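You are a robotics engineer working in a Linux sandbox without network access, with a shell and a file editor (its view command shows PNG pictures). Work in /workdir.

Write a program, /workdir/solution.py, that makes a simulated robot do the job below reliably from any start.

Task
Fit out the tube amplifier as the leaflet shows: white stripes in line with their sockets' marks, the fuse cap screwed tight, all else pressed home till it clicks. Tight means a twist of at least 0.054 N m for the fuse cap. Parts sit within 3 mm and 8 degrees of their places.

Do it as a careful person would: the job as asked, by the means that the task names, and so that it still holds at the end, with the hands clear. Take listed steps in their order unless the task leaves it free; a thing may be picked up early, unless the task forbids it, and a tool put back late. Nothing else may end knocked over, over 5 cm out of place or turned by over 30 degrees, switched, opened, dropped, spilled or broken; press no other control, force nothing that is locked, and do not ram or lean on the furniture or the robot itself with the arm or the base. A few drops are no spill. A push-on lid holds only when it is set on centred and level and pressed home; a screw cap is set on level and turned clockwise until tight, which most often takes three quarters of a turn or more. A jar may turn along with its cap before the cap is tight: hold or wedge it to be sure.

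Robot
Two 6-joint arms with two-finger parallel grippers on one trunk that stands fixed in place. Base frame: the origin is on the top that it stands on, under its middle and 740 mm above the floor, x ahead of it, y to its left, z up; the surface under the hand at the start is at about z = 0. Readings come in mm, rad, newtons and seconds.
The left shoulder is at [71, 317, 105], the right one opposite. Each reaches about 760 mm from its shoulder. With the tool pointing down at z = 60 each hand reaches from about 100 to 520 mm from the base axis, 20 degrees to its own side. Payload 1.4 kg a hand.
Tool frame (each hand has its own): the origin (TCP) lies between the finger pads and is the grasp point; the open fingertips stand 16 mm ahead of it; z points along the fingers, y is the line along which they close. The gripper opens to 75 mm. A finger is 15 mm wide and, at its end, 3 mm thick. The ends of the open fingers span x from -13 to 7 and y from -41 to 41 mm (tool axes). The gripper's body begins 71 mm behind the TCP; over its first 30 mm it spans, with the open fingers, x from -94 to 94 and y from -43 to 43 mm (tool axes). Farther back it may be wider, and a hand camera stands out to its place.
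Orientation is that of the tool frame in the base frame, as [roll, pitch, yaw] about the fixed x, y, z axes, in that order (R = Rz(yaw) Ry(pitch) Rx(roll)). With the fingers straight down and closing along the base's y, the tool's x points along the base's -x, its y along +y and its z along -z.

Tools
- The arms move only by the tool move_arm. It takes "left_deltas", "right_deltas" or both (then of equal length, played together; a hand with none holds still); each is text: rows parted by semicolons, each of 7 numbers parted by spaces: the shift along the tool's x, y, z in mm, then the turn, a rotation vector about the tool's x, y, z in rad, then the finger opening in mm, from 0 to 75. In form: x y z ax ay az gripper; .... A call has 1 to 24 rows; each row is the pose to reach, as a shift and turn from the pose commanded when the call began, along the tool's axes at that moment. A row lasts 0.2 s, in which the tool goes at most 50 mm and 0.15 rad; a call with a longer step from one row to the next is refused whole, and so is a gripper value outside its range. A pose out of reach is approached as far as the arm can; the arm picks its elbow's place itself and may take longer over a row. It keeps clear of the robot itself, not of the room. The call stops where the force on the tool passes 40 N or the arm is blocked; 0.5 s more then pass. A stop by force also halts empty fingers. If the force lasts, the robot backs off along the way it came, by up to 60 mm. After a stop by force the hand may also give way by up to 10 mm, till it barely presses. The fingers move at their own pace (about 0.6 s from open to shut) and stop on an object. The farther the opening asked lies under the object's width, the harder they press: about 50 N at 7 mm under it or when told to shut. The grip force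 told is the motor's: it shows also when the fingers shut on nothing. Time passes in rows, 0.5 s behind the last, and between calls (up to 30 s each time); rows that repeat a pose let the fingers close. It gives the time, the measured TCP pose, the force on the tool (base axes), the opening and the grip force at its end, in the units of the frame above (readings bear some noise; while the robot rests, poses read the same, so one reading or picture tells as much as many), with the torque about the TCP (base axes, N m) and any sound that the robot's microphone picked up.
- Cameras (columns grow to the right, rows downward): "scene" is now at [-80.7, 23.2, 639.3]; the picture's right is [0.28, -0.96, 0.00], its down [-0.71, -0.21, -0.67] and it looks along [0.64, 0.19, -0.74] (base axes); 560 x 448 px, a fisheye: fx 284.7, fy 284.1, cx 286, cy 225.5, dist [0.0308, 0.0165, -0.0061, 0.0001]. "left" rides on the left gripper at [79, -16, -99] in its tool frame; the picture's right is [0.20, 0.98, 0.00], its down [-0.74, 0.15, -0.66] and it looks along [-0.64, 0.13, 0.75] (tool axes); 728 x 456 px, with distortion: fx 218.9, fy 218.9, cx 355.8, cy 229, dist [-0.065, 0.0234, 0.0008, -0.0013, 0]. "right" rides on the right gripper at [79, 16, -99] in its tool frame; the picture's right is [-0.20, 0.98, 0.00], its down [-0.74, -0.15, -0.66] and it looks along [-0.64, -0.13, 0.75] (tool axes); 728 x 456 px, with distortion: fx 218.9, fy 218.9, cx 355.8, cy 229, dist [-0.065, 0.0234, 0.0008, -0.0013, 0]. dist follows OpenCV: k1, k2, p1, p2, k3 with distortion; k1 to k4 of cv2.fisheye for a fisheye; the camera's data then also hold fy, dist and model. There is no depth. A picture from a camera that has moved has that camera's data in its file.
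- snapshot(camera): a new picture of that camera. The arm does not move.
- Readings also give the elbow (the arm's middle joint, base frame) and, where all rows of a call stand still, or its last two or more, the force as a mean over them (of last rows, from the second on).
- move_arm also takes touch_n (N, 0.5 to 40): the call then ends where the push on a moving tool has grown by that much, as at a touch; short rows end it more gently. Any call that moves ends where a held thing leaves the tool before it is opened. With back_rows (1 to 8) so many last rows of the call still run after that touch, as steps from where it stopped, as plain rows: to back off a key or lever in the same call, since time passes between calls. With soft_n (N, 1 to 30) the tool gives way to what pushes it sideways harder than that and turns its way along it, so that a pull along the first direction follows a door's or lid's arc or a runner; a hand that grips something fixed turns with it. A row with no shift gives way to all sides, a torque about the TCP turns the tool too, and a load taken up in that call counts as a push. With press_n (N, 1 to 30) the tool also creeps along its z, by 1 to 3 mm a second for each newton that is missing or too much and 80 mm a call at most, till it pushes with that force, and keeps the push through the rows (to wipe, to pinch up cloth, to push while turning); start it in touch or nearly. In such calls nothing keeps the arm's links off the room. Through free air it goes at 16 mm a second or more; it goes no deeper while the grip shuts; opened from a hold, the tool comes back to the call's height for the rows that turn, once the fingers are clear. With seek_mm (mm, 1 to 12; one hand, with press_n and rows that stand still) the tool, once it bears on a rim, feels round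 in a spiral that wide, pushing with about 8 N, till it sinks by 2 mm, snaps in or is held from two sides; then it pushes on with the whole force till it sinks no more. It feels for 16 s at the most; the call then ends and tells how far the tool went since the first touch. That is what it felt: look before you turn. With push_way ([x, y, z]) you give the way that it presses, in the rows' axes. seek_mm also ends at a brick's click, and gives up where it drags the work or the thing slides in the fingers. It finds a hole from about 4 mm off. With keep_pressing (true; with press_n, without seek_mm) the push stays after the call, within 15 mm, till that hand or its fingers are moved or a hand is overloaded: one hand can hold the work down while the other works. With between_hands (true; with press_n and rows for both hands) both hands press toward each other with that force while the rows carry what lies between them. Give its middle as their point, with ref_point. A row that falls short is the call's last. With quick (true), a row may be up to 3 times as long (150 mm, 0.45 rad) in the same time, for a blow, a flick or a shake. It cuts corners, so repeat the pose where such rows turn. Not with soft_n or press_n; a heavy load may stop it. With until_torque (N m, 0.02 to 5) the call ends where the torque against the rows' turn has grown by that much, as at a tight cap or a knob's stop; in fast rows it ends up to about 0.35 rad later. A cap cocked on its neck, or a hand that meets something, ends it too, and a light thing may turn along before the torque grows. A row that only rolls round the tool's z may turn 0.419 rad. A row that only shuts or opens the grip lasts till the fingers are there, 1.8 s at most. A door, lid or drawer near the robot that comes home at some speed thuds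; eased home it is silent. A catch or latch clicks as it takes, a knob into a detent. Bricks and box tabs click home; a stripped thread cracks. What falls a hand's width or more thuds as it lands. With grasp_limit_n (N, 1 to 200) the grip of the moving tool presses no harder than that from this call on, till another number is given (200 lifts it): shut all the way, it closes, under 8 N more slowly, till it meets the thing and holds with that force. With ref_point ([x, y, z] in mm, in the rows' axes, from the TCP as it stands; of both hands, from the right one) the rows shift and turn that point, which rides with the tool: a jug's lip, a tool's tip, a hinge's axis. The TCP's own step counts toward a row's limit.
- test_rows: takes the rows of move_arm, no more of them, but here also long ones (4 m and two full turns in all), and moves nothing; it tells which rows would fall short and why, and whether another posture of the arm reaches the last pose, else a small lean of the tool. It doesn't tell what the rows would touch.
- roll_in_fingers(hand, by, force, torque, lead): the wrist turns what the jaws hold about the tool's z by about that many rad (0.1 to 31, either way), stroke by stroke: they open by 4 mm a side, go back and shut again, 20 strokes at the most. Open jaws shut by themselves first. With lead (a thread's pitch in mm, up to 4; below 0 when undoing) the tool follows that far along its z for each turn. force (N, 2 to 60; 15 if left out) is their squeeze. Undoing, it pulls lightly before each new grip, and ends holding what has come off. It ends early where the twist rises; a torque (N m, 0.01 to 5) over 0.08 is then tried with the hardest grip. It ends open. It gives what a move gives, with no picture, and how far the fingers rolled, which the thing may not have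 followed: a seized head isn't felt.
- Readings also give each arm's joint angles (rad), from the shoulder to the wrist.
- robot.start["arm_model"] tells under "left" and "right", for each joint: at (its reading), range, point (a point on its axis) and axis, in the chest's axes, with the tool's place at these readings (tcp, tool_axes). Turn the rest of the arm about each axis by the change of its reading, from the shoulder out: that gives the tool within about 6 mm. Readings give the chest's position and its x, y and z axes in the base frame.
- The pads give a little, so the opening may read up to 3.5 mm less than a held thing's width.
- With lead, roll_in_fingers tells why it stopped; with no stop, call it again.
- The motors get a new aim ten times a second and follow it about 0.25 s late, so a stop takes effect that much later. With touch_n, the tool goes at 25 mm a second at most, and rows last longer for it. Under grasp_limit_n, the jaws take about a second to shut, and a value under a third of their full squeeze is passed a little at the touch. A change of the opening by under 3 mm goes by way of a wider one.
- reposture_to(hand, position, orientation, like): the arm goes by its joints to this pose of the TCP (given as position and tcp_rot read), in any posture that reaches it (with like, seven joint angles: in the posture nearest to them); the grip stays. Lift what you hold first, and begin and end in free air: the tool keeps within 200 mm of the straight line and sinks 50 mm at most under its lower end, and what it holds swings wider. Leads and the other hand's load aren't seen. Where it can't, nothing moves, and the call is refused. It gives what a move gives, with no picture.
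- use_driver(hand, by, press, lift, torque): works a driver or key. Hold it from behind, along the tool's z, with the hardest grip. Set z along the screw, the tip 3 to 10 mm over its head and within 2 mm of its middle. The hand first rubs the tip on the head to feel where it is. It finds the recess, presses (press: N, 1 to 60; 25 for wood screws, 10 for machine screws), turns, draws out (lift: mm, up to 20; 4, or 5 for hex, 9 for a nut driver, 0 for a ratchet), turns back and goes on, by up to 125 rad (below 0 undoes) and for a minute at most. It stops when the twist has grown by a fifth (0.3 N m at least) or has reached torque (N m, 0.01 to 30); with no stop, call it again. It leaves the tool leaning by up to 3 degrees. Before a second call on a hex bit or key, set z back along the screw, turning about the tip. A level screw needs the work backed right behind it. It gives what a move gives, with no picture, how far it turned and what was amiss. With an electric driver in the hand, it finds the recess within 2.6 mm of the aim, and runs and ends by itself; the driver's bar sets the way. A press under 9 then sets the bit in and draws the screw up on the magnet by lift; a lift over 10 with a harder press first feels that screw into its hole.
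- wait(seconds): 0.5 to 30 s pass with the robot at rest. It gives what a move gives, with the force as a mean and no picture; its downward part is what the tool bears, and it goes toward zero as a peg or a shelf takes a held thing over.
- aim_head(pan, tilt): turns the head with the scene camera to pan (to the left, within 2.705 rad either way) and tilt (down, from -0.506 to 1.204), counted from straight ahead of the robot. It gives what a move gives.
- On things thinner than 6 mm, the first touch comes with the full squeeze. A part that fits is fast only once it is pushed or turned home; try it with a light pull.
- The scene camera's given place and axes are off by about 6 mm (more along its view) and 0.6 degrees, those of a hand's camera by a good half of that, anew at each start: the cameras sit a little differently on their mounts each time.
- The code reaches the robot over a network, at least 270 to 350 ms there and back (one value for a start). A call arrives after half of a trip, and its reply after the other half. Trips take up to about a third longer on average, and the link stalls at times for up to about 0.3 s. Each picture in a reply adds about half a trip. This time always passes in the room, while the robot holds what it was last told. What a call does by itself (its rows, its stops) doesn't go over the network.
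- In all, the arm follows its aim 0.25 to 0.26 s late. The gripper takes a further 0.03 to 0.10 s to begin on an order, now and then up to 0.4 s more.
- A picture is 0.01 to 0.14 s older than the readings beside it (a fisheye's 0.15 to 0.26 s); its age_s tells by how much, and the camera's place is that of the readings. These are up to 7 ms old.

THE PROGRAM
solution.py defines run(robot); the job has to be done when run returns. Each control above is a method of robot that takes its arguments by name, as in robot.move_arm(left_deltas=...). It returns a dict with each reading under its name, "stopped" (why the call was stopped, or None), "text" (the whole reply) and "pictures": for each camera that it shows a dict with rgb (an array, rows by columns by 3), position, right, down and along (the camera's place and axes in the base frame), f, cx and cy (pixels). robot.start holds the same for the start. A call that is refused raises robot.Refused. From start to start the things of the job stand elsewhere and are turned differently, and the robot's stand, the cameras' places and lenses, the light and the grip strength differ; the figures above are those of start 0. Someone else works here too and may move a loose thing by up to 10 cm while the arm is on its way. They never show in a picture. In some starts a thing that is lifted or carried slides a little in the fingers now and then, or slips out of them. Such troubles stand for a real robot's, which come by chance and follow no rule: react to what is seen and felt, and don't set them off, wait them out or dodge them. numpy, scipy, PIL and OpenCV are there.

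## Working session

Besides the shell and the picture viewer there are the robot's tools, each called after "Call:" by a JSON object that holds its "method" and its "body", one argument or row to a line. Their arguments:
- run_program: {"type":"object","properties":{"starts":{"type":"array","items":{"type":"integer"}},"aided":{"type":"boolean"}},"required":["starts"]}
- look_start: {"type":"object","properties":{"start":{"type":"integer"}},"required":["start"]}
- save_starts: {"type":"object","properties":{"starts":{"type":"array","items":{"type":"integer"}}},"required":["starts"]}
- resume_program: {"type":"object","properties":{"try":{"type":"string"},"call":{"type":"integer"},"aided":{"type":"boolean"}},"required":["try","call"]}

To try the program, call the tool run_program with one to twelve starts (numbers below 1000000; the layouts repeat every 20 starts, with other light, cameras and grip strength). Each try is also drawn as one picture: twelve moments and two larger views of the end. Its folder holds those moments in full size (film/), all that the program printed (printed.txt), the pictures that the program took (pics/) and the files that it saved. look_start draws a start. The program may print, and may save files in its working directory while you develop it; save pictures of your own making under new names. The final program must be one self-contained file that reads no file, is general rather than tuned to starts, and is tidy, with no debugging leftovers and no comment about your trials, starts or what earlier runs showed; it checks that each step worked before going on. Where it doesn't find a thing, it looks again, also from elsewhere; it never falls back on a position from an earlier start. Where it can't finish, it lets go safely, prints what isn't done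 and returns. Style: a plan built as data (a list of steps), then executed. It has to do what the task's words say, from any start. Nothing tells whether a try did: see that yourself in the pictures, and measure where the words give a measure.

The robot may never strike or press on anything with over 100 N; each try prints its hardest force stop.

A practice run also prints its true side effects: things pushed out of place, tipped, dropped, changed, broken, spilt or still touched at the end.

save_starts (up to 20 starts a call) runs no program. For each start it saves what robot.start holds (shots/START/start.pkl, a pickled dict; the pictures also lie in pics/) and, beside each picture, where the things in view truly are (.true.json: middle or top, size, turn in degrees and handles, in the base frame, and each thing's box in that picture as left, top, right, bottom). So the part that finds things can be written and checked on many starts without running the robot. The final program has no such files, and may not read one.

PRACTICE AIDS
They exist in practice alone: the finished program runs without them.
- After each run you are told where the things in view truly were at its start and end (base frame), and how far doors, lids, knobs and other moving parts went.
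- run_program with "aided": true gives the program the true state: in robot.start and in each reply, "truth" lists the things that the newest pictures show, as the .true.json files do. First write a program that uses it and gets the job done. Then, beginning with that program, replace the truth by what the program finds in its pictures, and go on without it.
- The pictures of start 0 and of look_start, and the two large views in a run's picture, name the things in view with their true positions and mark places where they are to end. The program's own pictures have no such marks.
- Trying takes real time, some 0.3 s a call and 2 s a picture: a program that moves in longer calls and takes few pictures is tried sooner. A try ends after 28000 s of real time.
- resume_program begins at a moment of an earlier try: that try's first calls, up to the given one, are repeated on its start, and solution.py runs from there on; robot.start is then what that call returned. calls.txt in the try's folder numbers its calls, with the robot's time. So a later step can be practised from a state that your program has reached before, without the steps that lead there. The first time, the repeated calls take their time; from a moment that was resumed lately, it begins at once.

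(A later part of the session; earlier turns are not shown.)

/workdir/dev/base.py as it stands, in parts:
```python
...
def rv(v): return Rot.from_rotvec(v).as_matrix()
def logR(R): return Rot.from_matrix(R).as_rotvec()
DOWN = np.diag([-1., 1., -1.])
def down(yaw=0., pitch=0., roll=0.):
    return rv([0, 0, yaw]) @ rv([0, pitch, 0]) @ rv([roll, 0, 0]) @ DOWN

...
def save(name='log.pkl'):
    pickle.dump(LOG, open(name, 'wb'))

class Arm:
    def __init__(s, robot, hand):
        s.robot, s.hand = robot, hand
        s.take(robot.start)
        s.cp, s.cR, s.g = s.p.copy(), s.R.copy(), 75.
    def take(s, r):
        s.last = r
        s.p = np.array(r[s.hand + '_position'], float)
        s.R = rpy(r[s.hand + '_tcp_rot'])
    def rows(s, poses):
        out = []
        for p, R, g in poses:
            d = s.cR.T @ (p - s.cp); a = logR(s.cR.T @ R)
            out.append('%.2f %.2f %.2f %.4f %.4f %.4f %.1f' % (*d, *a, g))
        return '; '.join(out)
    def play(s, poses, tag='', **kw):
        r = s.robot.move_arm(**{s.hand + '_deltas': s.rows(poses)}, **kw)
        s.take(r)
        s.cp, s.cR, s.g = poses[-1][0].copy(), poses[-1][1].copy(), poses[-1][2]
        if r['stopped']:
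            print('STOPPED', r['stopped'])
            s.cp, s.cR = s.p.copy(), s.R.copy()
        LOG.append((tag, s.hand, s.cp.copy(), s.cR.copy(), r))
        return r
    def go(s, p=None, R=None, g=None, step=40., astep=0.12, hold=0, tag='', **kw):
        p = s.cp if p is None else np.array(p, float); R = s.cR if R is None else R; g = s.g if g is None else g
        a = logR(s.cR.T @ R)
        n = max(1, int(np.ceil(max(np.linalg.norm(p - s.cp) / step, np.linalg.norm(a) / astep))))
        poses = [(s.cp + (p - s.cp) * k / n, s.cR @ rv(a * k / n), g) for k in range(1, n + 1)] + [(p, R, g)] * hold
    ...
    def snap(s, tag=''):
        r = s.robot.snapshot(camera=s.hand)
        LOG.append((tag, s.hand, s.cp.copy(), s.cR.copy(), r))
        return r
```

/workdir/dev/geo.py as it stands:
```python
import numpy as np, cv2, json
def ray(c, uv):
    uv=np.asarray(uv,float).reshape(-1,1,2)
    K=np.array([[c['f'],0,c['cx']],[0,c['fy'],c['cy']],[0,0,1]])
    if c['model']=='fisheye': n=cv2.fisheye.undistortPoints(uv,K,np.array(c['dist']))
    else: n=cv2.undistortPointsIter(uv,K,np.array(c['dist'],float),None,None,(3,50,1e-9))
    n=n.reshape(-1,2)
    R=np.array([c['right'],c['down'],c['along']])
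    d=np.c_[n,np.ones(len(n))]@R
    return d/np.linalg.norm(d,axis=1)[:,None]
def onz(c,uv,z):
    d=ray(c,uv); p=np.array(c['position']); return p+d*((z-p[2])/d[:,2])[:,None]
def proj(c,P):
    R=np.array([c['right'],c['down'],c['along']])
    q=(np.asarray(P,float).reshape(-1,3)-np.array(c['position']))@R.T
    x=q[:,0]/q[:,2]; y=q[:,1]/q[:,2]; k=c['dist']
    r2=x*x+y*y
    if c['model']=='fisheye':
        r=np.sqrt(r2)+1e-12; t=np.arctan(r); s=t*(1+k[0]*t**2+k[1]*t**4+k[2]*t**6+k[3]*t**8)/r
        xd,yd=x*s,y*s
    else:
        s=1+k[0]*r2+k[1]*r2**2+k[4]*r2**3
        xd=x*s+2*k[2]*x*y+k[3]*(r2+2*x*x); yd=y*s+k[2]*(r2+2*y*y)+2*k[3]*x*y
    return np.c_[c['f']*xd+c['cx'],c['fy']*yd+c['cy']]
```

View /workdir/runs/003_start0/film.png

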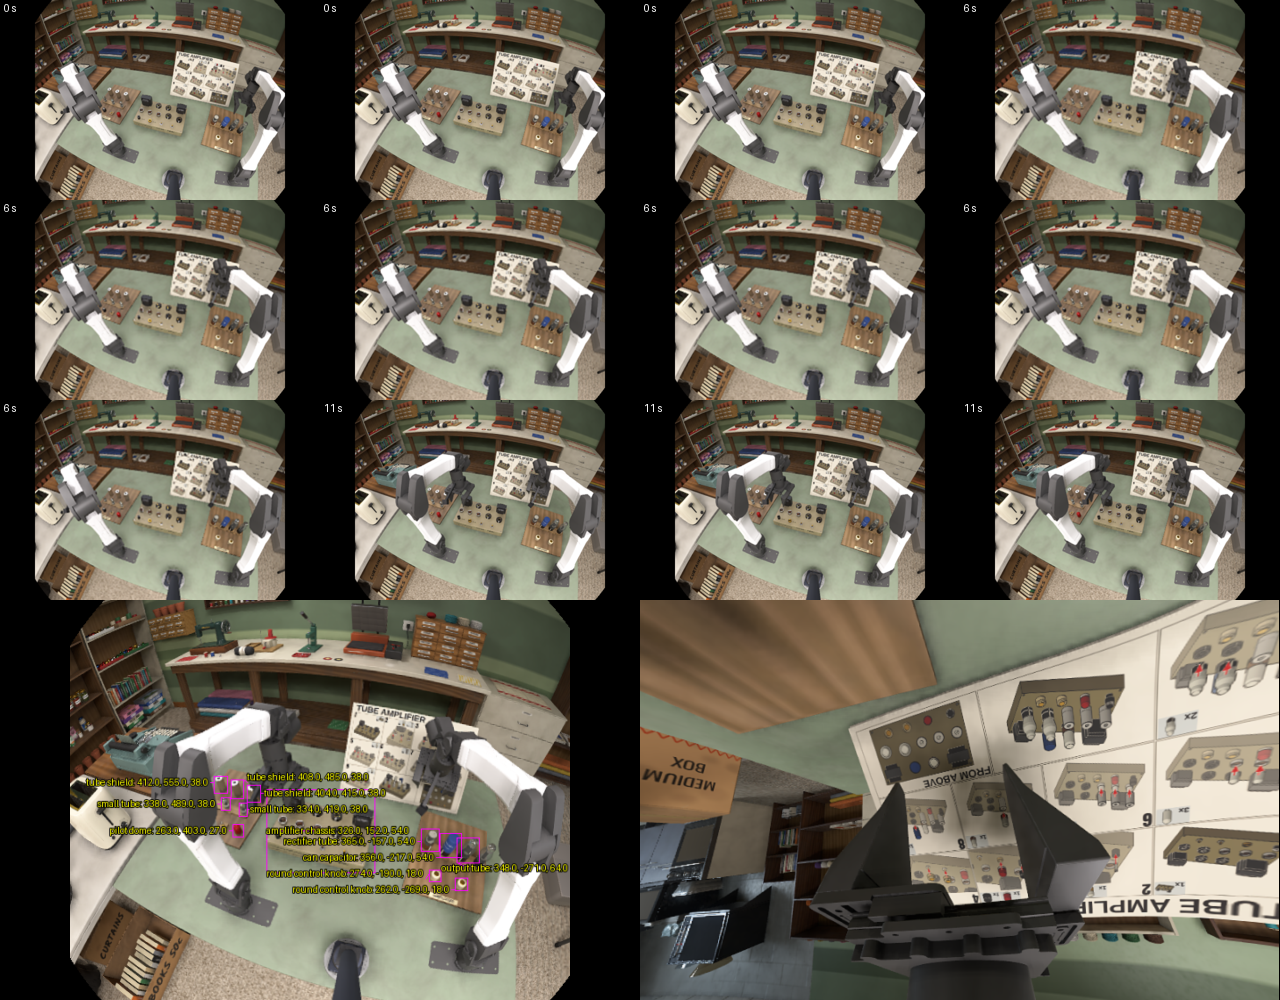

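```bash
cd /workdir; cat > dev/rect.py <<'EOF'
import sys; sys.path.insert(0,'dev')
from geo import *
import cv2
def rect(png, o, ex, ey, w, h, s):
    c=json.load(open(png.replace('.png','.json'))); im=cv2.imread(png)
    u,v=np.meshgrid(np.arange(int(w*s))/s,np.arange(int(h*s))/s)
    P=np.array(o)+u[...,None]*np.array(ex)+v[...,None]*np.array(ey)
    uv=proj(c,P.reshape(-1,3)).reshape(u.shape+(2,)).astype(np.float32)
    return cv2.remap(im,uv[...,0],uv[...,1],cv2.INTER_CUBIC)
EOF
python3 -c "
import cv2
a=cv2.imread('runs/003_start0/pics/003_right.png'); b=cv2.imread('runs/003_start0/pics/009_left.png')
cv2.imwrite('v/a.png',cv2.resize(a[::-1,::-1],None,fx=2,fy=2,interpolation=cv2.INTER_CUBIC))
cv2.imwrite('v/b.png',cv2.resize(b[::-1,::-1],None,fx=2,fy=2,interpolation=cv2.INTER_CUBIC))
"
```

```text
(no output)
```

View /workdir/v/a.png

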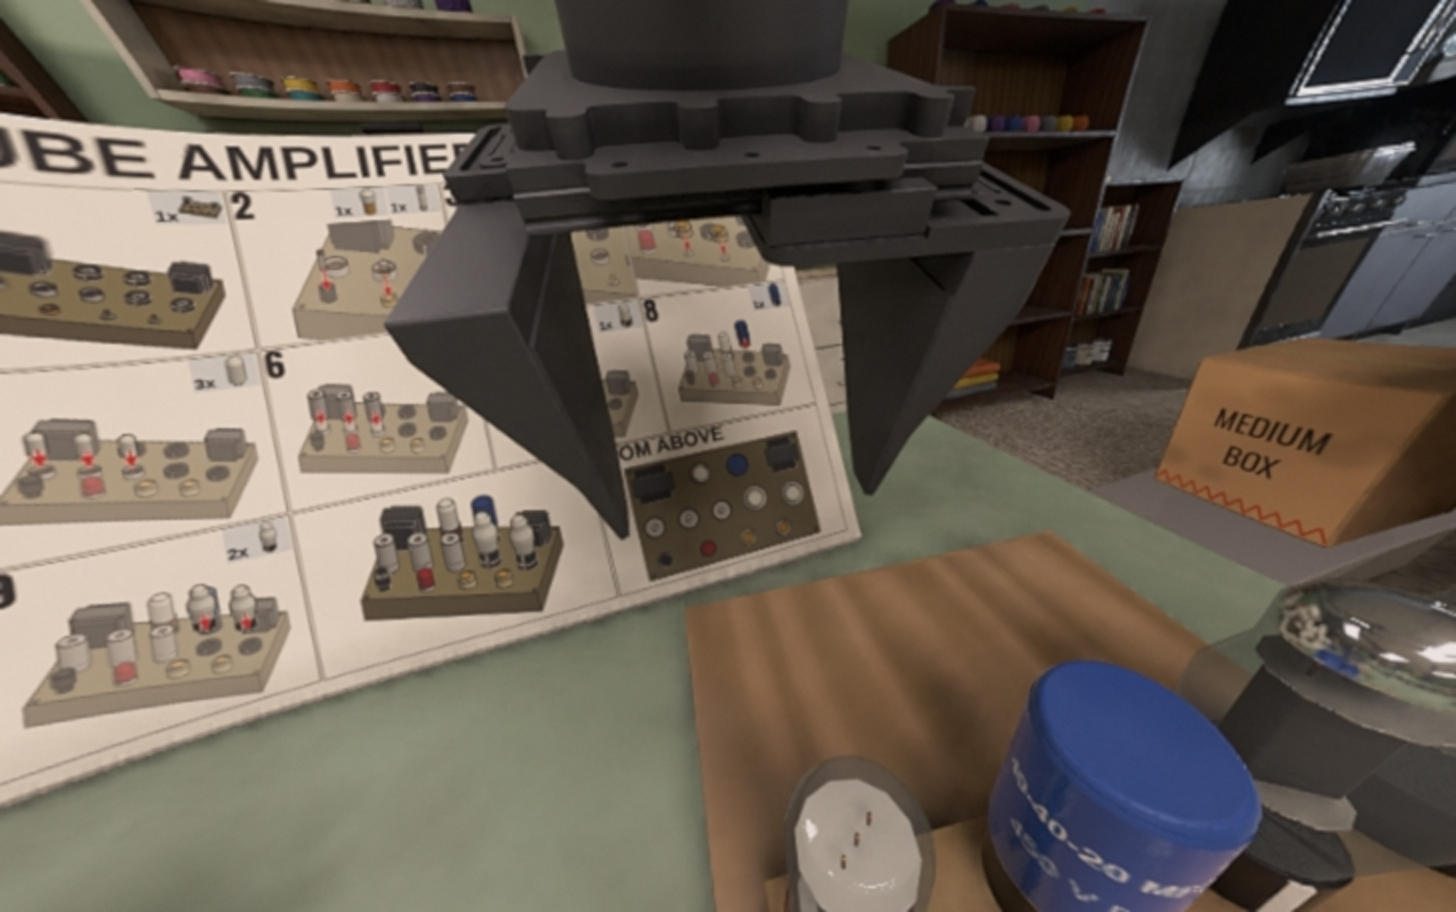

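View /workdir/v/b.png

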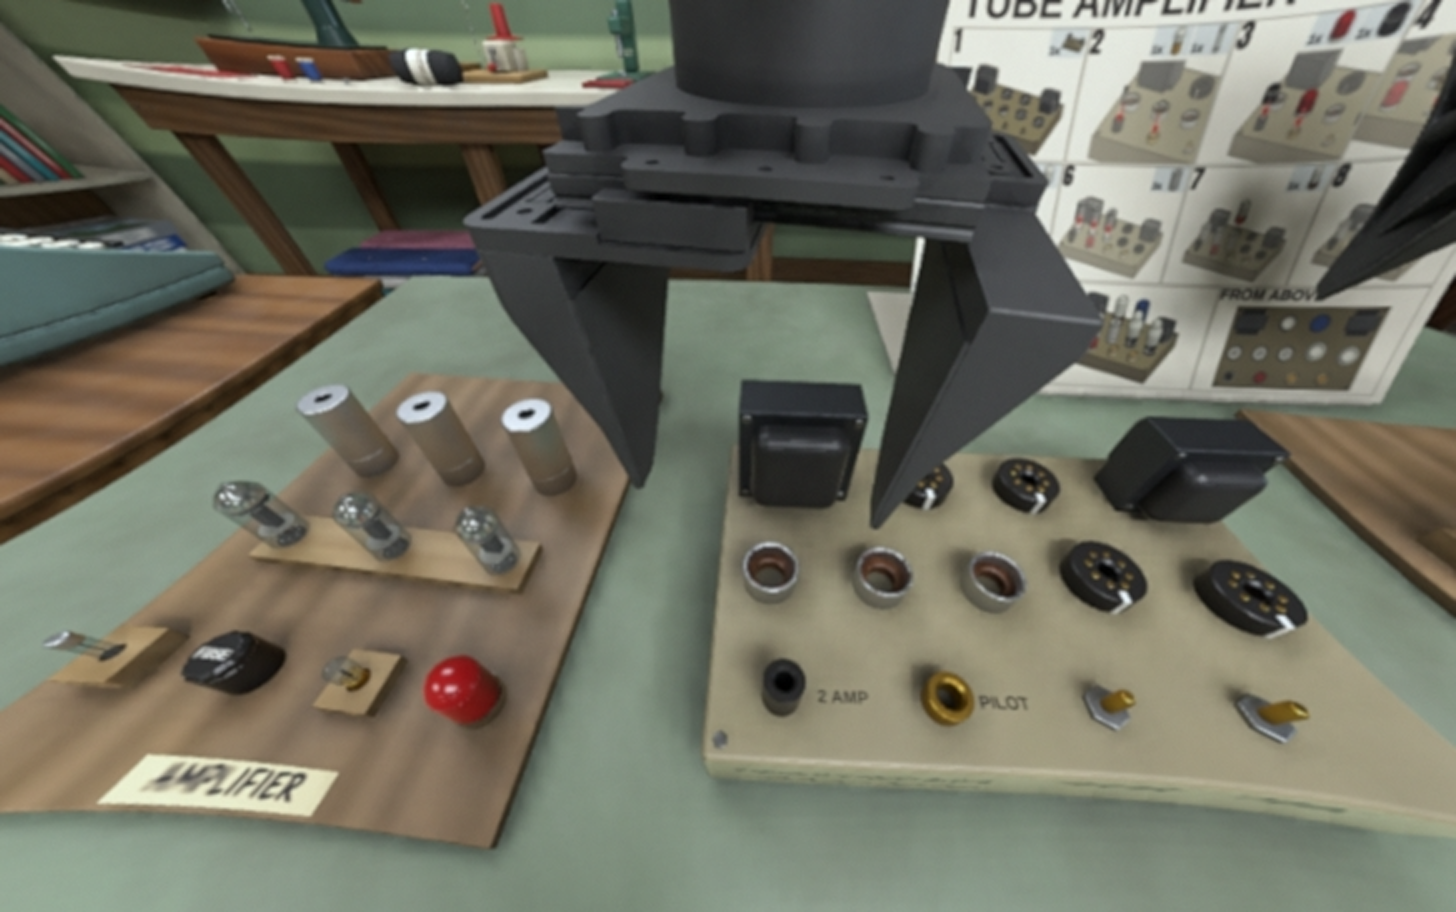

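```bash
cd /workdir; cat > dev/kin.py <<'EOF'
class Kin:
    def __init__(s, m, chest=(0, 0, 105.)):
        J = [0, 1, 3, 4, 5, 6]
        s.at = np.array(m['at'])[J]; s.rng = np.array(m['range'])[J]
        s.pt = np.array(m['point'])[J] + chest; s.ax = np.array(m['axis'])[J]
        s.ax /= np.linalg.norm(s.ax, axis=1)[:, None]
        s.tcp = np.array(m['tcp']) + chest
        u, _, vt = np.linalg.svd(np.array(m['tool_axes']).T); s.R0 = u @ vt
    def fk(s, q):
        R, t = np.eye(3), np.zeros(3); A, P = [], []
        for a, p, d in zip(s.ax, s.pt, q - s.at):
            A.append(R @ a); P.append(R @ p + t)
            Q = cv2.Rodrigues(a * d)[0]; t = R @ (p - Q @ p) + t; R = R @ Q
        p = R @ s.tcp + t; A, P = np.array(A), np.array(P)
        return p, R @ s.R0, np.vstack([np.cross(A, p - P).T, A.T])
    def ik(s, p, R, q=None):
        if q is None:
            b = s.pt[0]; az = np.arctan2(p[1] - b[1], p[0] - b[0])
            q = np.array([az * s.ax[0, 2], .4, 1.3, 1.3, 1.57, 0.])
        q = q.copy()
        for _ in range(40):
            pp, RR, J = s.fk(q)
            e = np.r_[p - pp, 200 * cv2.Rodrigues(R @ RR.T)[0].ravel()]; J[3:] *= 200
            if np.abs(e).max() < .02: break
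            d = np.linalg.solve(J.T @ J + 30 * np.eye(6), J.T @ e)
            q += d * min(1, .4 / np.abs(d).max())
        margin = np.minimum(q - s.rng[:, 0], s.rng[:, 1] - q)
        return q, (margin.min() if np.abs(e).max() < .5 else -9)
EOF
python3 -c "
exec(open('dev/base.py').read()); exec(open('dev/kin.py').read())
np.set_printoptions(precision=2,suppress=True,linewidth=200)
d=pickle.load(open('shots/0/start.pkl','rb'))
K=Kin(d['arm_model']['right'])
L=pickle.load(open('runs/003_start0/log.pkl','rb'))
for t,h,cp,cR,r in L:
    if 'right_position' in r:
        q=np.array(r['right_joint angles'])[[0,1,3,4,5,6]]
        print(K.fk(q)[0]-r['right_position'])
for pitch in [0,5,10,15,20,30,45]:
    print('pitch',pitch)
    for z in [40,80,120,160,180,200,220,250]:
        ok=[r for r in range(100,760,10) if K.ik(np.array([60+r,-300,z]),down(0,-np.radians(pitch)))[1]>0.02]
        print('  z',z,(ok[0],ok[-1]) if ok else None)
print(L[0][4]['truth'])
"

```

```text
[-0.24 -0.25 -0.18]
[ 0.13 -0.44  0.12]
[-0.35  0.44 -0.02]
[-0.35  0.54 -0.22]
[-0.35  0.44 -0.22]
pitch 0
  z 40 (100, 450)
  z 80 (100, 420)
  z 120 (100, 380)
  z 160 (140, 310)
  z 180 None
  z 200 None
  z 220 None
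  z 250 None
pitch 5
  z 40 (100, 470)
  z 80 (100, 450)
  z 120 (100, 420)
  z 160 (120, 360)
  z 180 (160, 320)
  z 200 None
  z 220 None
  z 250 None
pitch 10
  z 40 (100, 500)
  z 80 (100, 480)
  z 120 (100, 450)
  z 160 (100, 410)
  z 180 (130, 380)
  z 200 (180, 330)
  z 220 None
  z 250 None
pitch 15
  z 40 (100, 520)
  z 80 (100, 500)
  z 120 (100, 480)
  z 160 (100, 450)
  z 180 (110, 420)
  z 200 (140, 390)
  z 220 (190, 350)
  z 250 None
pitch 20
  z 40 (100, 540)
  z 80 (100, 530)
  z 120 (100, 510)
  z 160 (100, 480)
  z 180 (100, 460)
  z 200 (120, 440)
  z 220 (150, 410)
  z 250 (220, 330)
pitch 30
  z 40 (100, 590)
  z 80 (100, 570)
  z 120 (100, 550)
  z 160 (100, 530)
  z 180 (100, 510)
  z 200 (100, 500)
  z 220 (110, 480)
  z 250 (140, 450)
pitch 45
  z 40 (120, 650)
  z 80 (100, 640)
  z 120 (100, 620)
  z 160 (100, 600)
  z 180 (100, 590)
  z 200 (100, 580)
  z 220 (100, 560)
  z 250 (100, 540)
[{'name': 'amplifier chassis', 'centre': [326.0, 152.0, 54.0], 'size': [280.0, 170.0, 108.0], 'yaw': -90.0, 'tilt': 0, 'foot_top_z': [0.0, 108.0]}, {'name': 'glass fuse', 'centre': [273.0, 583.0, 24.0], 'size': [6.0, 6.0, 32.0], 'yaw': -93.0, 'tilt': 0, 'foot_top_z': [8.0, 40.0]}, {'name': 'pilot bulb', 'centre': [267.0, 463.0, 22.0], 'size': [11.0, 11.0, 28.0], 'yaw': -93.0, 'tilt': 0, 'foot_top_z': [8.0, 36.0]}, {'name': 'fuse cap', 'centre': [270.0, 523.0, 20.0], 'size': [23.0, 23.0, 24.0], 'yaw': -93.0, 'tilt': 0, 'foot_top_z': [8.0, 32.0]}, {'name': 'pilot dome', 'centre': [263.0, 403.0, 27.0], 'size': [23.0, 23.0, 38.0], 'yaw': -93.0, 'tilt': 0, 'foot_top_z': [8.0, 46.0]}, {'name': 'round control knob', 'centre': [274.0, -190.0, 18.0], 'size': [27.0, 27.0, 20.0], 'yaw': -98.0, 'tilt': 0, 'foot_top_z': [8.0, 28.0]}, {'name': 'round control knob', 'centre':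 [262.0, -269.0, 18.0], 'size': [27.0, 27.0, 20.0], 'yaw': -98.0, 'tilt': 0, 'foot_top_z': [8.0, 28.0]}, {'name': 'small tube', 'centre': [342.0, 559.0, 38.0], 'size': [21.0, 21.0, 55.0], 'yaw': -93.0, 'tilt': 0, 'foot_top_z': [10.0, 65.0]}, {'name': 'small tube', 'centre': [338.0, 489.0, 38.0], 'size': [21.0, 21.0, 55.0], 'yaw': -93.0, 'tilt': 0, 'foot_top_z': [10.0, 65.0]}, {'name': 'small tube', 'centre': [334.0, 419.0, 38.0], 'size': [21.0, 21.0, 55.0], 'yaw': -93.0, 'tilt': 0, 'foot_top_z': [10.0, 65.0]}, {'name': 'tube shield', 'centre': [412.0, 555.0, 38.0], 'size': [29.0, 29.0, 60.0], 'yaw': -93.0, 'tilt': 0, 'foot_top_z': [8.0, 69.0]}, {'name': 'tube shield', 'centre': [408.0, 485.0, 38.0], 'size': [29.0, 29.0, 60.0], 'yaw': -93.0, 'tilt': 0, 'foot_top_z': [8.0, 69.0]}, {'name': 'tube shield', 'centre': [404.0, 415.0, 38.0], 'size': [29.0, 29.0, 60.0], 'yaw': -93.0, 'tilt': 0, 'foot_top_z': [8.0, 69.0]}, {'name': 'rectifier tube', 'centre': [365.0, -157.0, 54.0], 'size': [32.0, 32.0, 87.0], 'yaw': -63.0, 'tilt': 0, 'foot_top_z': [10.0, 97.0]}, {'name': 'can capacitor', 'centre': [356.0, -217.0, 54.0], 'size': [35.0, 35.0, 87.0], 'yaw': -148.0, 'tilt': 0, 'foot_top_z': [10.0, 97.0]}, {'name': 'output tube', 'centre': [348.0, -271.0, 64.0], 'size': [39.0, 39.0, 108.0], 'yaw': -123.0, 'tilt': 0, 'foot_top_z': [10.0, 118.0]}]
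```

```bash
cd /workdir; python3 -c "
exec(open('dev/rect.py').read())
import pickle
ims=[]
for s in range(20):
    im=rect(f'shots/{s}/pics/000_scene.png',[620,700,30],[0,-1,0],[-1,0,0],1150,520,0.42)
    cv2.putText(im,str(s),(5,20),0,0.7,(0,255,255),2)
    ims.append(im)
cv2.imwrite('v/a.png',np.vstack([np.hstack(ims[i*4:i*4+4]) for i in range(5)]))
for s in range(20):
    d=pickle.load(open(f'shots/{s}/start.pkl','rb'))
    sh=[cv2.Laplacian(cv2.GaussianBlur(d['pictures'][c]['rgb'][...,1].astype(np.float32),(0,0),0.7),cv2.CV_32F).std().round(1) for c in ['scene','left','right']]
    p=d['pictures']
    print(s,d['left_position'],d['right_position'],d['head pan, tilt'],p['scene']['position'],p['scene']['f'],p['left']['f'],p['right']['f'],p['left']['cx'],[float(x) for x in sh],[int(p[c]['rgb'].mean()) for c in ['scene','left','right']])
"; grep -E "START|rect|capac|output|knob" /tmp/all.txt | awk '/START/{printf "\n%s ",$2; next}{printf "%s ",$(NF-2)}'; ls shots/0/pics
```

```text
0 [170.5, 537.2, 147.0] [397.7, -296.8, 116.2] [0.284, 0.84] [-80.7  23.2 639.3] 284.7 218.9 218.9 355.8 [13.300000190734863, 5.599999904632568, 6.5] [123, 106, 116]
1 [159.7, 541.4, 124.8] [397.0, -296.7, 118.1] [0.276, 0.735] [-75.5  24.  648.3] 284.7 218.9 218.9 355.8 [12.0, 6.099999904632568, 6.800000190734863] [105, 89, 105]
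2 [187.6, 629.3, 108.4] [398.1, -296.5, 117.2] [0.468, 0.991] [-94.5  33.2 627.5] 284.7 218.9 218.9 355.8 [11.300000190734863, 8.0, 5.199999809265137] [115, 97, 103]
3 [170.1, 538.9, 120.2] [397.2, -297.1, 118.7] [-0.023, 1.169] [-99.6  -1.4 615.5] 284.7 218.9 218.9 355.8 [15.399999618530273, 7.300000190734863, 9.899999618530273] [149, 137, 128]
4 [196.5, 626.1, 102.8] [397.5, -296.5, 118.4] [-0.023, 0.564] [-65.6  -2.1 663.9] 284.7 218.9 218.9 355.8 [12.600000381469727, 4.300000190734863, 8.100000381469727] [95, 99, 102]
5 [194.1, 628.0, 100.9] [397.3, -296.6, 118.8] [0.098, 1.171] [-99.9   5.8 615.4] 284.7 218.9 218.9 355.8 [14.699999809265137, 3.700000047683716, 7.400000095367432] [127, 106, 127]
6 [194.0, 526.3, 126.8] [397.0, -296.6, 118.7] [-0.007, 1.166] [-9.930e+01 -5.000e-01  6.158e+02] 284.7 218.9 218.9 355.8 [11.800000190734863, 5.800000190734863, 8.5] [152, 137, 134]
7 [163.0, 540.1, 124.8] [396.4, -296.8, 119.5] [0.387, 1.185] [-105.1   22.3  614.5] 284.7 218.9 218.9 355.8 [14.600000381469727, 7.599999904632568, 7.800000190734863] [129, 119, 121]
8 [188.7, 628.6, 121.7] [397.1, -297.2, 118.6] [0.101, 0.623] [-68.    9.4 658.3] 284.7 218.9 218.9 355.8 [14.399999618530273, 3.799999952316284, 7.599999904632568] [107, 103, 111]
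9 [186.2, 626.2, 111.7] [397.9, -297.2, 119.6] [0.283, 0.923] [-85.3  21.7 632.6] 284.7 218.9 218.9 355.8 [14.899999618530273, 6.5, 8.899999618530273] [117, 102, 121]
10 [188.5, 629.1, 111.2] [388.8, -220.6, 119.9] [0.197, 0.862] [-80.2  15.9 637.5] 284.7 218.9 218.9 355.8 [10.100000381469727, 8.0, 5.0] [118, 104, 107]
11 [187.7, 628.9, 106.0] [398.9, -296.6, 116.9] [0.03, 1.004] [-87.4   2.1 626.5] 284.7 218.9 218.9 355.8 [15.300000190734863, 7.5, 7.400000095367432] [129, 111, 116]
12 [201.6, 625.8, 111.8] [397.9, -297.0, 118.9] [0.396, 0.883] [-86.1  30.9 635.9] 284.7 218.9 218.9 355.8 [10.600000381469727, 6.300000190734863, 10.199999809265137] [123, 120, 137]
13 [192.3, 527.6, 125.2] [394.9, -296.6, 120.0] [0.124, 0.81] [-76.5  10.4 641.8] 284.7 218.9 218.9 355.8 [10.0, 7.699999809265137, 7.0] [106, 124, 118]
14 [170.7, 536.5, 122.2] [397.2, -296.6, 118.4] [-0.122, 1.201] [-102.4   -7.   613.7] 284.7 218.9 218.9 355.8 [12.399999618530273, 6.599999904632568, 9.199999809265137] [123, 120, 115]
15 [166.8, 540.0, 119.0] [397.2, -296.7, 118.9] [0.325, 0.709] [-75.6  28.5 650.6] 284.7 218.9 218.9 355.8 [12.100000381469727, 4.699999809265137, 4.699999809265137] [103, 104, 113]
16 [169.4, 538.2, 130.4] [397.5, -296.3, 117.7] [0.428, 0.724] [-79.5  36.6 649.2] 284.7 218.9 218.9 355.8 [14.300000190734863, 4.900000095367432, 7.699999809265137] [106, 123, 120]
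17 [160.1, 541.5, 131.3] [397.9, -297.0, 118.2] [0.424, 0.935] [-89.7  31.6 631.8] 284.7 218.9 218.9 355.8 [14.300000190734863, 6.5, 9.199999809265137] [127, 124, 115]
18 [158.6, 535.6, 162.5] [397.1, -296.7, 118.9] [0.037, 1.201] [-102.     2.1  613.7] 284.7 218.9 218.9 355.8 [11.100000381469727, 6.0, 5.699999809265137] [123, 98, 94]
19 [170.1, 536.8, 125.8] [398.0, -296.2, 118.8] [0.113, 1.201] [-102.3    6.5  613.7] 284.7 218.9 218.9 355.8 [12.199999809265137, 7.099999904632568, 8.300000190734863] [121, 130, 115]

0 -148.0 -123.0 -63.0 -98.0 -98.0 
1 -139.0 -114.0 -54.0 -89.0 -89.0 
2 -139.0 -114.0 -54.0 -89.0 -89.0 
3 -139.0 -29.0 -114.0 -54.0 -89.0 -89.0 
4 -145.0 -120.0 -60.0 -95.0 -95.0 
5 -143.0 -118.0 -58.0 -93.0 -93.0 
6 -144.0 -119.0 -59.0 -94.0 -94.0 
7 -144.0 -34.0 -119.0 -59.0 -94.0 -94.0 
8 -146.0 -121.0 -61.0 -96.0 -96.0 
9 -146.0 -121.0 -61.0 -96.0 -96.0 
10 -139.0 -114.0 -54.0 -89.0 -89.0 
11 -135.0 -110.0 -50.0 -85.0 -85.0 
12 -136.0 -111.0 -51.0 -86.0 -86.0 
13 -142.0 -117.0 -57.0 -92.0 -92.0 
14 -148.0 -38.0 -123.0 -63.0 -98.0 -98.0 
15 -138.0 -113.0 -28.0 -53.0 -88.0 -88.0 
16 -137.0 -112.0 -52.0 -87.0 -87.0 
17 -141.0 -117.0 -56.0 -91.0 -91.0 
18 -148.0 -123.0 -63.0 -98.0 -98.0 
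19 -140.0 -30.0 -115.0 -55.0 -90.0 -90.0 000_left.json
000_left.png
000_left.true.json
000_right.json
000_right.png
000_right.true.json
000_scene.json
000_scene.png
000_scene.true.json
```

View /workdir/v/a.png

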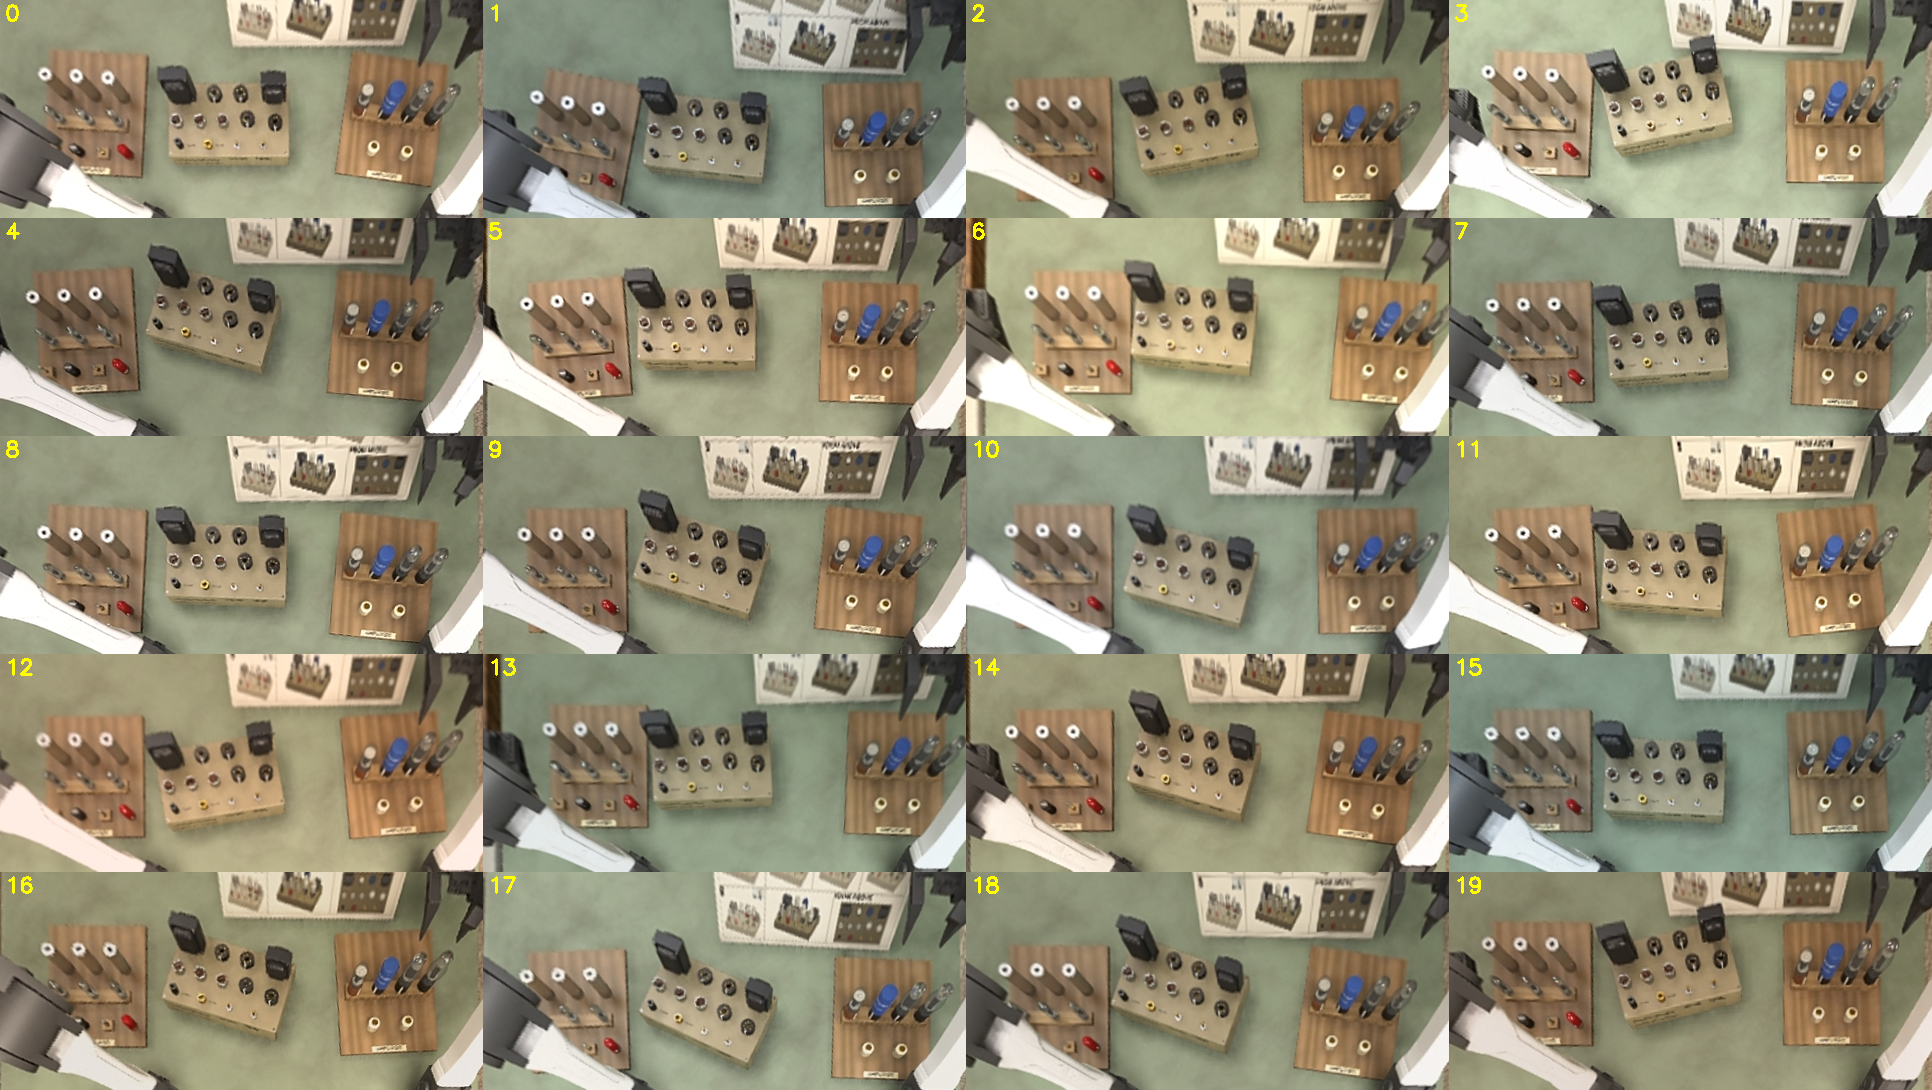

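```bash
cd /workdir; python3 - <<'EOF'
import re
s=open('dev/base.py').read()
s=s.replace("""        s.cp, s.cR, s.g = s.p.copy(), s.R.copy(), 75.
""","""        s.cp, s.cR, s.g = s.p.copy(), s.R.copy(), 75.
        s.kin = Kin(robot.start['arm_model'][hand])
    def az(s, p):
        b = s.kin.pt[0]; return np.arctan2(p[1] - b[1], p[0] - b[0])
    def lean_for(s, p, dyaw=0., least=0.):
        for lean in np.radians(np.arange(least, 70, 2.5)):
            R = rv([0, 0, s.az(p)]) @ rv([0, -lean, 0]) @ rv([0, 0, dyaw]) @ DOWN
            if s.kin.ik(np.array(p, float), R)[1] > .06: return R
        raise ValueError(p)
    def goj(s, p, R, g=None, hold=2, tag=''):
        g = s.g if g is None else g
        q0, _ = s.kin.ik(s.cp, s.cR); q1, m = s.kin.ik(np.array(p, float), R)
        assert m > 0, (p, m)
        n = 1
        while True:
            P = [s.kin.fk(q0 + (q1 - q0) * k / n)[:2] for k in range(n + 1)]
            if all(np.linalg.norm(a[0] - b[0]) < 40 and np.linalg.norm(logR(a[1].T @ b[1])) < .13 for a, b in zip(P, P[1:])): break
            n += 1
        poses = [(a, b, g) for a, b in P[1:]] + [(np.array(p, float), R, g)] * hold
        while poses:
            r = s.play(poses[:24], tag); poses = poses[24:]
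            if r['stopped']: break
        return r
""")
s=s.replace("""        if r['stopped']:
            print('STOPPED', r['stopped'])
""","""        short = [r[k] for k in r if 'out of reach' in k]
        if r['stopped'] or short:
            print('STOPPED', r['stopped'], short)
""")
open('dev/base.py','w').write(s)
EOF
cat > dev/e2.py <<'EOF'
def run(robot):
    R = Arm(robot, 'right'); L = Arm(robot, 'left')
    T = {t['name']: t for t in robot.start['truth']}
    def frame(c, yaw): 
        Q = rv([0, 0, np.radians(yaw + 90)]); return lambda x, y, z: np.array([c[0], c[1], 0]) + Q @ [x, y, z]
    C = frame(T['amplifier chassis']['centre'], T['amplifier chassis']['yaw'])
    A = frame(T['pilot dome']['centre'], T['pilot dome']['yaw'])
    B = frame(T['can capacitor']['centre'], T['round control knob']['yaw'])
    def view(arm, p, dyaw=0., least=0., g=75, tag=''):
        arm.goj(p, arm.lean_for(p, dyaw, least), g); arm.snap(tag)
        print(tag, np.round(arm.p - arm.cp, 1), np.round(np.degrees(logR(arm.R @ arm.cR.T)), 2))
    view(L, A(20, 120, 130), tag='A')
    for x, y, z, dy in [(0, 180, 70, -.5), (0, 120, 65, -.5), (0, 60, 65, -.3), (0, 0, 70, -.3), (0,0,100,0), (70, 85, 95, -.4), (140, 85, 100, -.4), (110, 160, 100, -1.4), (80, 20, 100, .8), (20, 90, 100, .8)]:
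        view(L, A(x, y, z), dy, tag='A')
    view(L, C(-30, 150, 150), tag='C')
    for x, y, z, dy in [(-50, 110, 100, 0), (-50, 40, 95, .2), (-45, -30, 95, .4), (-45, -90, 95, .5), (0, -60, 135, .5), (50, -20, 135, .5), (50, 30, 140, -.6), (0, 60, 135, -.9), (-30, 0, 135, 1.5), (0, 0, 150, .3)]:
        view(L, C(x, y, z), dy, tag='C')
    p = np.array([170, 330, 110.])
    for g in [75, 50, 30, 15, 0]: view(L, p, g=g, tag='G')
    view(L, np.array([170, 500, 130.]), tag='x')
    view(R, B(20, -40, 160), tag='B')
    for x, y, z, dy in [(0, -100, 150, 0), (0, 40, 140, -.2), (-30, 0, 150, .8), (-20, -40, 150, -1.), (-85, -20, 140, 0), (-85, 15, 70, 0), (-85, -65, 70, 0), (-85, -20, 70, 1), (-85, -20, 140, 0)]:
        view(R, B(x, y, z), dy, tag='B')
    view(R, np.array([300, -50, 160.]), tag='x')
    for x, y, z, dy in [(-45, -100, 130, -.8), (-45, -60, 100, -.3), (-10, -60, 140, 0), (20, -20, 150, 0)]:
        view(R, C(x, y, z), dy, least=20, tag='C')
    view(R, np.array([250, -50, 160.]), tag='x')
    p = np.array([200, -50, 70.])
    for g in [75, 50, 30, 15, 0]: view(R, p, g=g, tag='G')
    save()
EOF
cat dev/base.py dev/kin.py dev/e2.py > solution.py
```

```text
(no output)
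```

Call:
{"method": "run_program", "body": {
  "starts": [7],
  "aided": true
}}

```text
start 7: the program ran to its end; ended at 129 s after 98 calls; force stops 0; side effects: none; picture: runs/004_start7/film.png
truly, at the start (base frame, mm): amplifier chassis middle [331.0, 179.0, 54.0], turned -86.0 degrees; glass fuse middle [250.0, 583.0, 24.0], turned -89.0 degrees; fuse cap middle [251.0, 523.0, 20.0], turned -89.0 degrees; pilot dome middle [252.0, 403.0, 27.0], turned -89.0 degrees; round control knob middle [253.0, -204.0, 18.0], turned -94.0 degrees; round control knob middle [248.0, -284.0, 18.0], turned -94.0 degrees; small tube middle [320.0, 564.0, 38.0], turned -89.0 degrees; small tube middle [321.0, 494.0, 38.0], turned -89.0 degrees; small tube middle [322.0, 424.0, 38.0], turned -89.0 degrees; tube shield middle [390.0, 564.0, 38.0], turned -89.0 degrees; tube shield middle [391.0, 494.0, 38.0], turned -89.0 degrees; tube shield middle [392.0, 424.0, 38.0], turned -89.0 degrees; rectifier tube middle [341.0, -165.0, 54.0], turned -59.0 degrees; can capacitor middle [337.0, -225.0, 54.0], turned -144.0 degrees; output tube middle [333.0, -280.0, 64.0], turned -119.0 degrees; output tube middle [329.0, -334.0, 64.0], turned -34.0 degrees
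truly, at the end (base frame, mm): amplifier chassis middle [331.0, 179.0, 54.0], turned -86.0 degrees; glass fuse middle [250.0, 583.0, 24.0], turned -89.0 degrees; pilot bulb middle [251.0, 463.0, 22.0], turned -89.0 degrees; fuse cap middle [251.0, 523.0, 20.0], turned -89.0 degrees; pilot dome middle [252.0, 403.0, 27.0], turned -89.0 degrees; round control knob middle [253.0, -204.0, 18.0], turned -94.0 degrees; round control knob middle [248.0, -284.0, 18.0], turned -94.0 degrees; small tube middle [320.0, 564.0, 38.0], turned -89.0 degrees; small tube middle [321.0, 494.0, 38.0], turned -89.0 degrees; small tube middle [322.0, 424.0, 38.0], turned -89.0 degrees; tube shield middle [390.0, 564.0, 38.0], turned -89.0 degrees; tube shield middle [391.0, 494.0, 38.0], turned -89.0 degrees; tube shield middle [392.0, 424.0, 38.0], turned -89.0 degrees; rectifier tube middle [341.0, -165.0, 54.0], turned -59.0 degrees; can capacitor middle [337.0, -225.0, 54.0], turned -144.0 degrees; output tube middle [496.0, -268.0, 22.0], turned -132.0 degrees
A [-1.3 -0.6 -0.4] [ 0.22  0.07 -0.16]
A [-0.7  0.6  0.3] [ 0.42 -0.1   0.19]
A [-1.4  0.2 -3.6] [-0.29  0.19  0.07]
A [ 0.7  0.3 -1.6] [-0.13  0.07 -0.4 ]
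A [0.5 0.2 0. ] [-0.06 -0.19 -0.16]
A [-0.8 -0.8 -1.8] [-0.05  0.3  -0.33]
A [-0.2 -1.2  3.2] [ 0.25 -0.18  0.08]
A [1.8 0.3 2. ] [ 0.14 -0.39  0.28]
A [-0.4 -1.7 -2.8] [-0.05  0.26  0.16]
A [-0.8  0.3 -0.7] [-0.31  0.33 -0.16]
A [1.2 1.4 0.5] [ 0.12  0.2  -0.2 ]
C [-1.7 -0.8 -0.6] [-0.25  0.37  0.34]
C [-1.3 -1.4  2.1] [-0.21 -0.1   0.25]
C [-5.   0.3  0.5] [-0.28 -0.07 -0.17]
C [-0.4  1.3  0. ] [-0.64 -0.11 -0.22]
C [-1.1 -1.  -1.2] [-0.45 -0.01 -0.03]
C [1.  0.6 1.1] [-0.35 -0.37 -0.01]
C [0.3 1.3 0.1] [-0.19 -0.19 -0.07]
C [ 0.4 -0.6 -1.5] [0.2 0.2 0.2]
C [ 0.5  0.3 -0.5] [0.12 0.16 0.38]
C [-1.3 -1.2 -0.7] [ 0.11 -0.04 -0.53]
C [-1.4  0.1  0.1] [ 0.   -0.17  0.36]
G [-0.1 -1.   1.5] [0.19 0.29 0.08]
G [ 0.  -1.7  1.7] [-0.05  0.28  0.13]
G [ 0.2 -1.8  2.1] [ 0.15 -0.2   0.08]
G [ 0.2 -1.8  2. ] [ 0.15 -0.2   0.08]
G [ 0.2 -1.8  2. ] [ 0.15 -0.2   0.08]
x [-1.7 -0.3 -1.7] [ 0.3   0.07 -0.19]
B [ 2.4 -0.6  1.4] [ 0.24 -0.34 -0.36]
B [-1.9 -2.1 -0.2] [ 0.05  0.28 -0.18]
B [-2.  -0.1  0.9] [0.2  0.04 0.05]
B [ 1.2 -0.1 -1.3] [-0.06  0.13 -0.45]
B [-0.5  0.3 -1. ] [-0.06  0.07  0.34]
B [-0.3  0.3 -0.1] [ 0.08 -0.15 -0.33]
B [ 1.6 -0.1  0. ] [ 0.26 -0.32 -0.11]
B [ 1.9 -0.3 -2. ] [-0.06 -0.41 -0.28]
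B [ 1.1 -0.1  0.4] [ 0.09 -0.12 -0.21]
B [ 0.6 -1.1  0.2] [-0.12 -0.28  0.59]
x [-2.2  0.2  1.5] [0.21 0.08 0.06]
C [ 0.8 -3.   2.5] [-0.01 -0.2  -0.15]
C [-0.7 -1.9  2.3] [ 0.26 -0.09 -0.39]
C [-0.3  0.4  3.3] [ 0.38 -0.14  0.07]
C [-0.2  0.2  0.4] [ 0.04  0.41 -0.08]
x [ 2.4  0.  -2.9] [-0.06 -0.21  0.32]
G [ 0.4 -1.8 -0.5] [-0.14 -0.02  0.02]
G [ 0.2 -1.8 -0.5] [-0.14 -0.02  0.02]
G [-0.2 -1.6 -0.5] [-0.14 -0.02  0.13]
G [ 0.  -1.7 -0.4] [-0.14 -0.02  0.13]
G [-0.1 -1.6 -0.4] [-0.14 -0.02  0.13]
```

```bash
cd /workdir; cat > dev/mont.py <<'EOF'
import sys, cv2, glob, numpy as np, os
def mont(files, out='v/a.png', cols=4, s=0.6, flip=True, crop=None):
    ims=[]
    for f in files:
        im=cv2.imread(f) if isinstance(f,str) else f
        if flip: im=im[::-1,::-1]
        if crop: im=im[crop[1]:crop[3],crop[0]:crop[2]]
        im=cv2.resize(np.ascontiguousarray(im),None,fx=s,fy=s,interpolation=cv2.INTER_AREA if s<1 else cv2.INTER_CUBIC)
        if isinstance(f,str): cv2.putText(im,os.path.basename(f)[:-4],(3,15),0,0.5,(0,255,255),1)
        ims.append(im)
    h=max(i.shape[0] for i in ims); w=max(i.shape[1] for i in ims)
    ims=[cv2.copyMakeBorder(i,0,h-i.shape[0],0,w-i.shape[1],0) for i in ims]
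    while len(ims)%cols: ims.append(np.zeros_like(ims[0]))
    cv2.imwrite(out,np.vstack([np.hstack(ims[i:i+cols]) for i in range(0,len(ims),cols)]))
EOF
python3 -c "
exec(open('dev/mont.py').read())
mont(sorted(glob.glob('runs/004_start7/pics/*right.png'))[:16],'v/a.png',4,0.6)
mont(sorted(glob.glob('runs/004_start7/pics/*left.png'))[1:25],'v/b.png',5,0.52)
"
```

```text
(no output)
```

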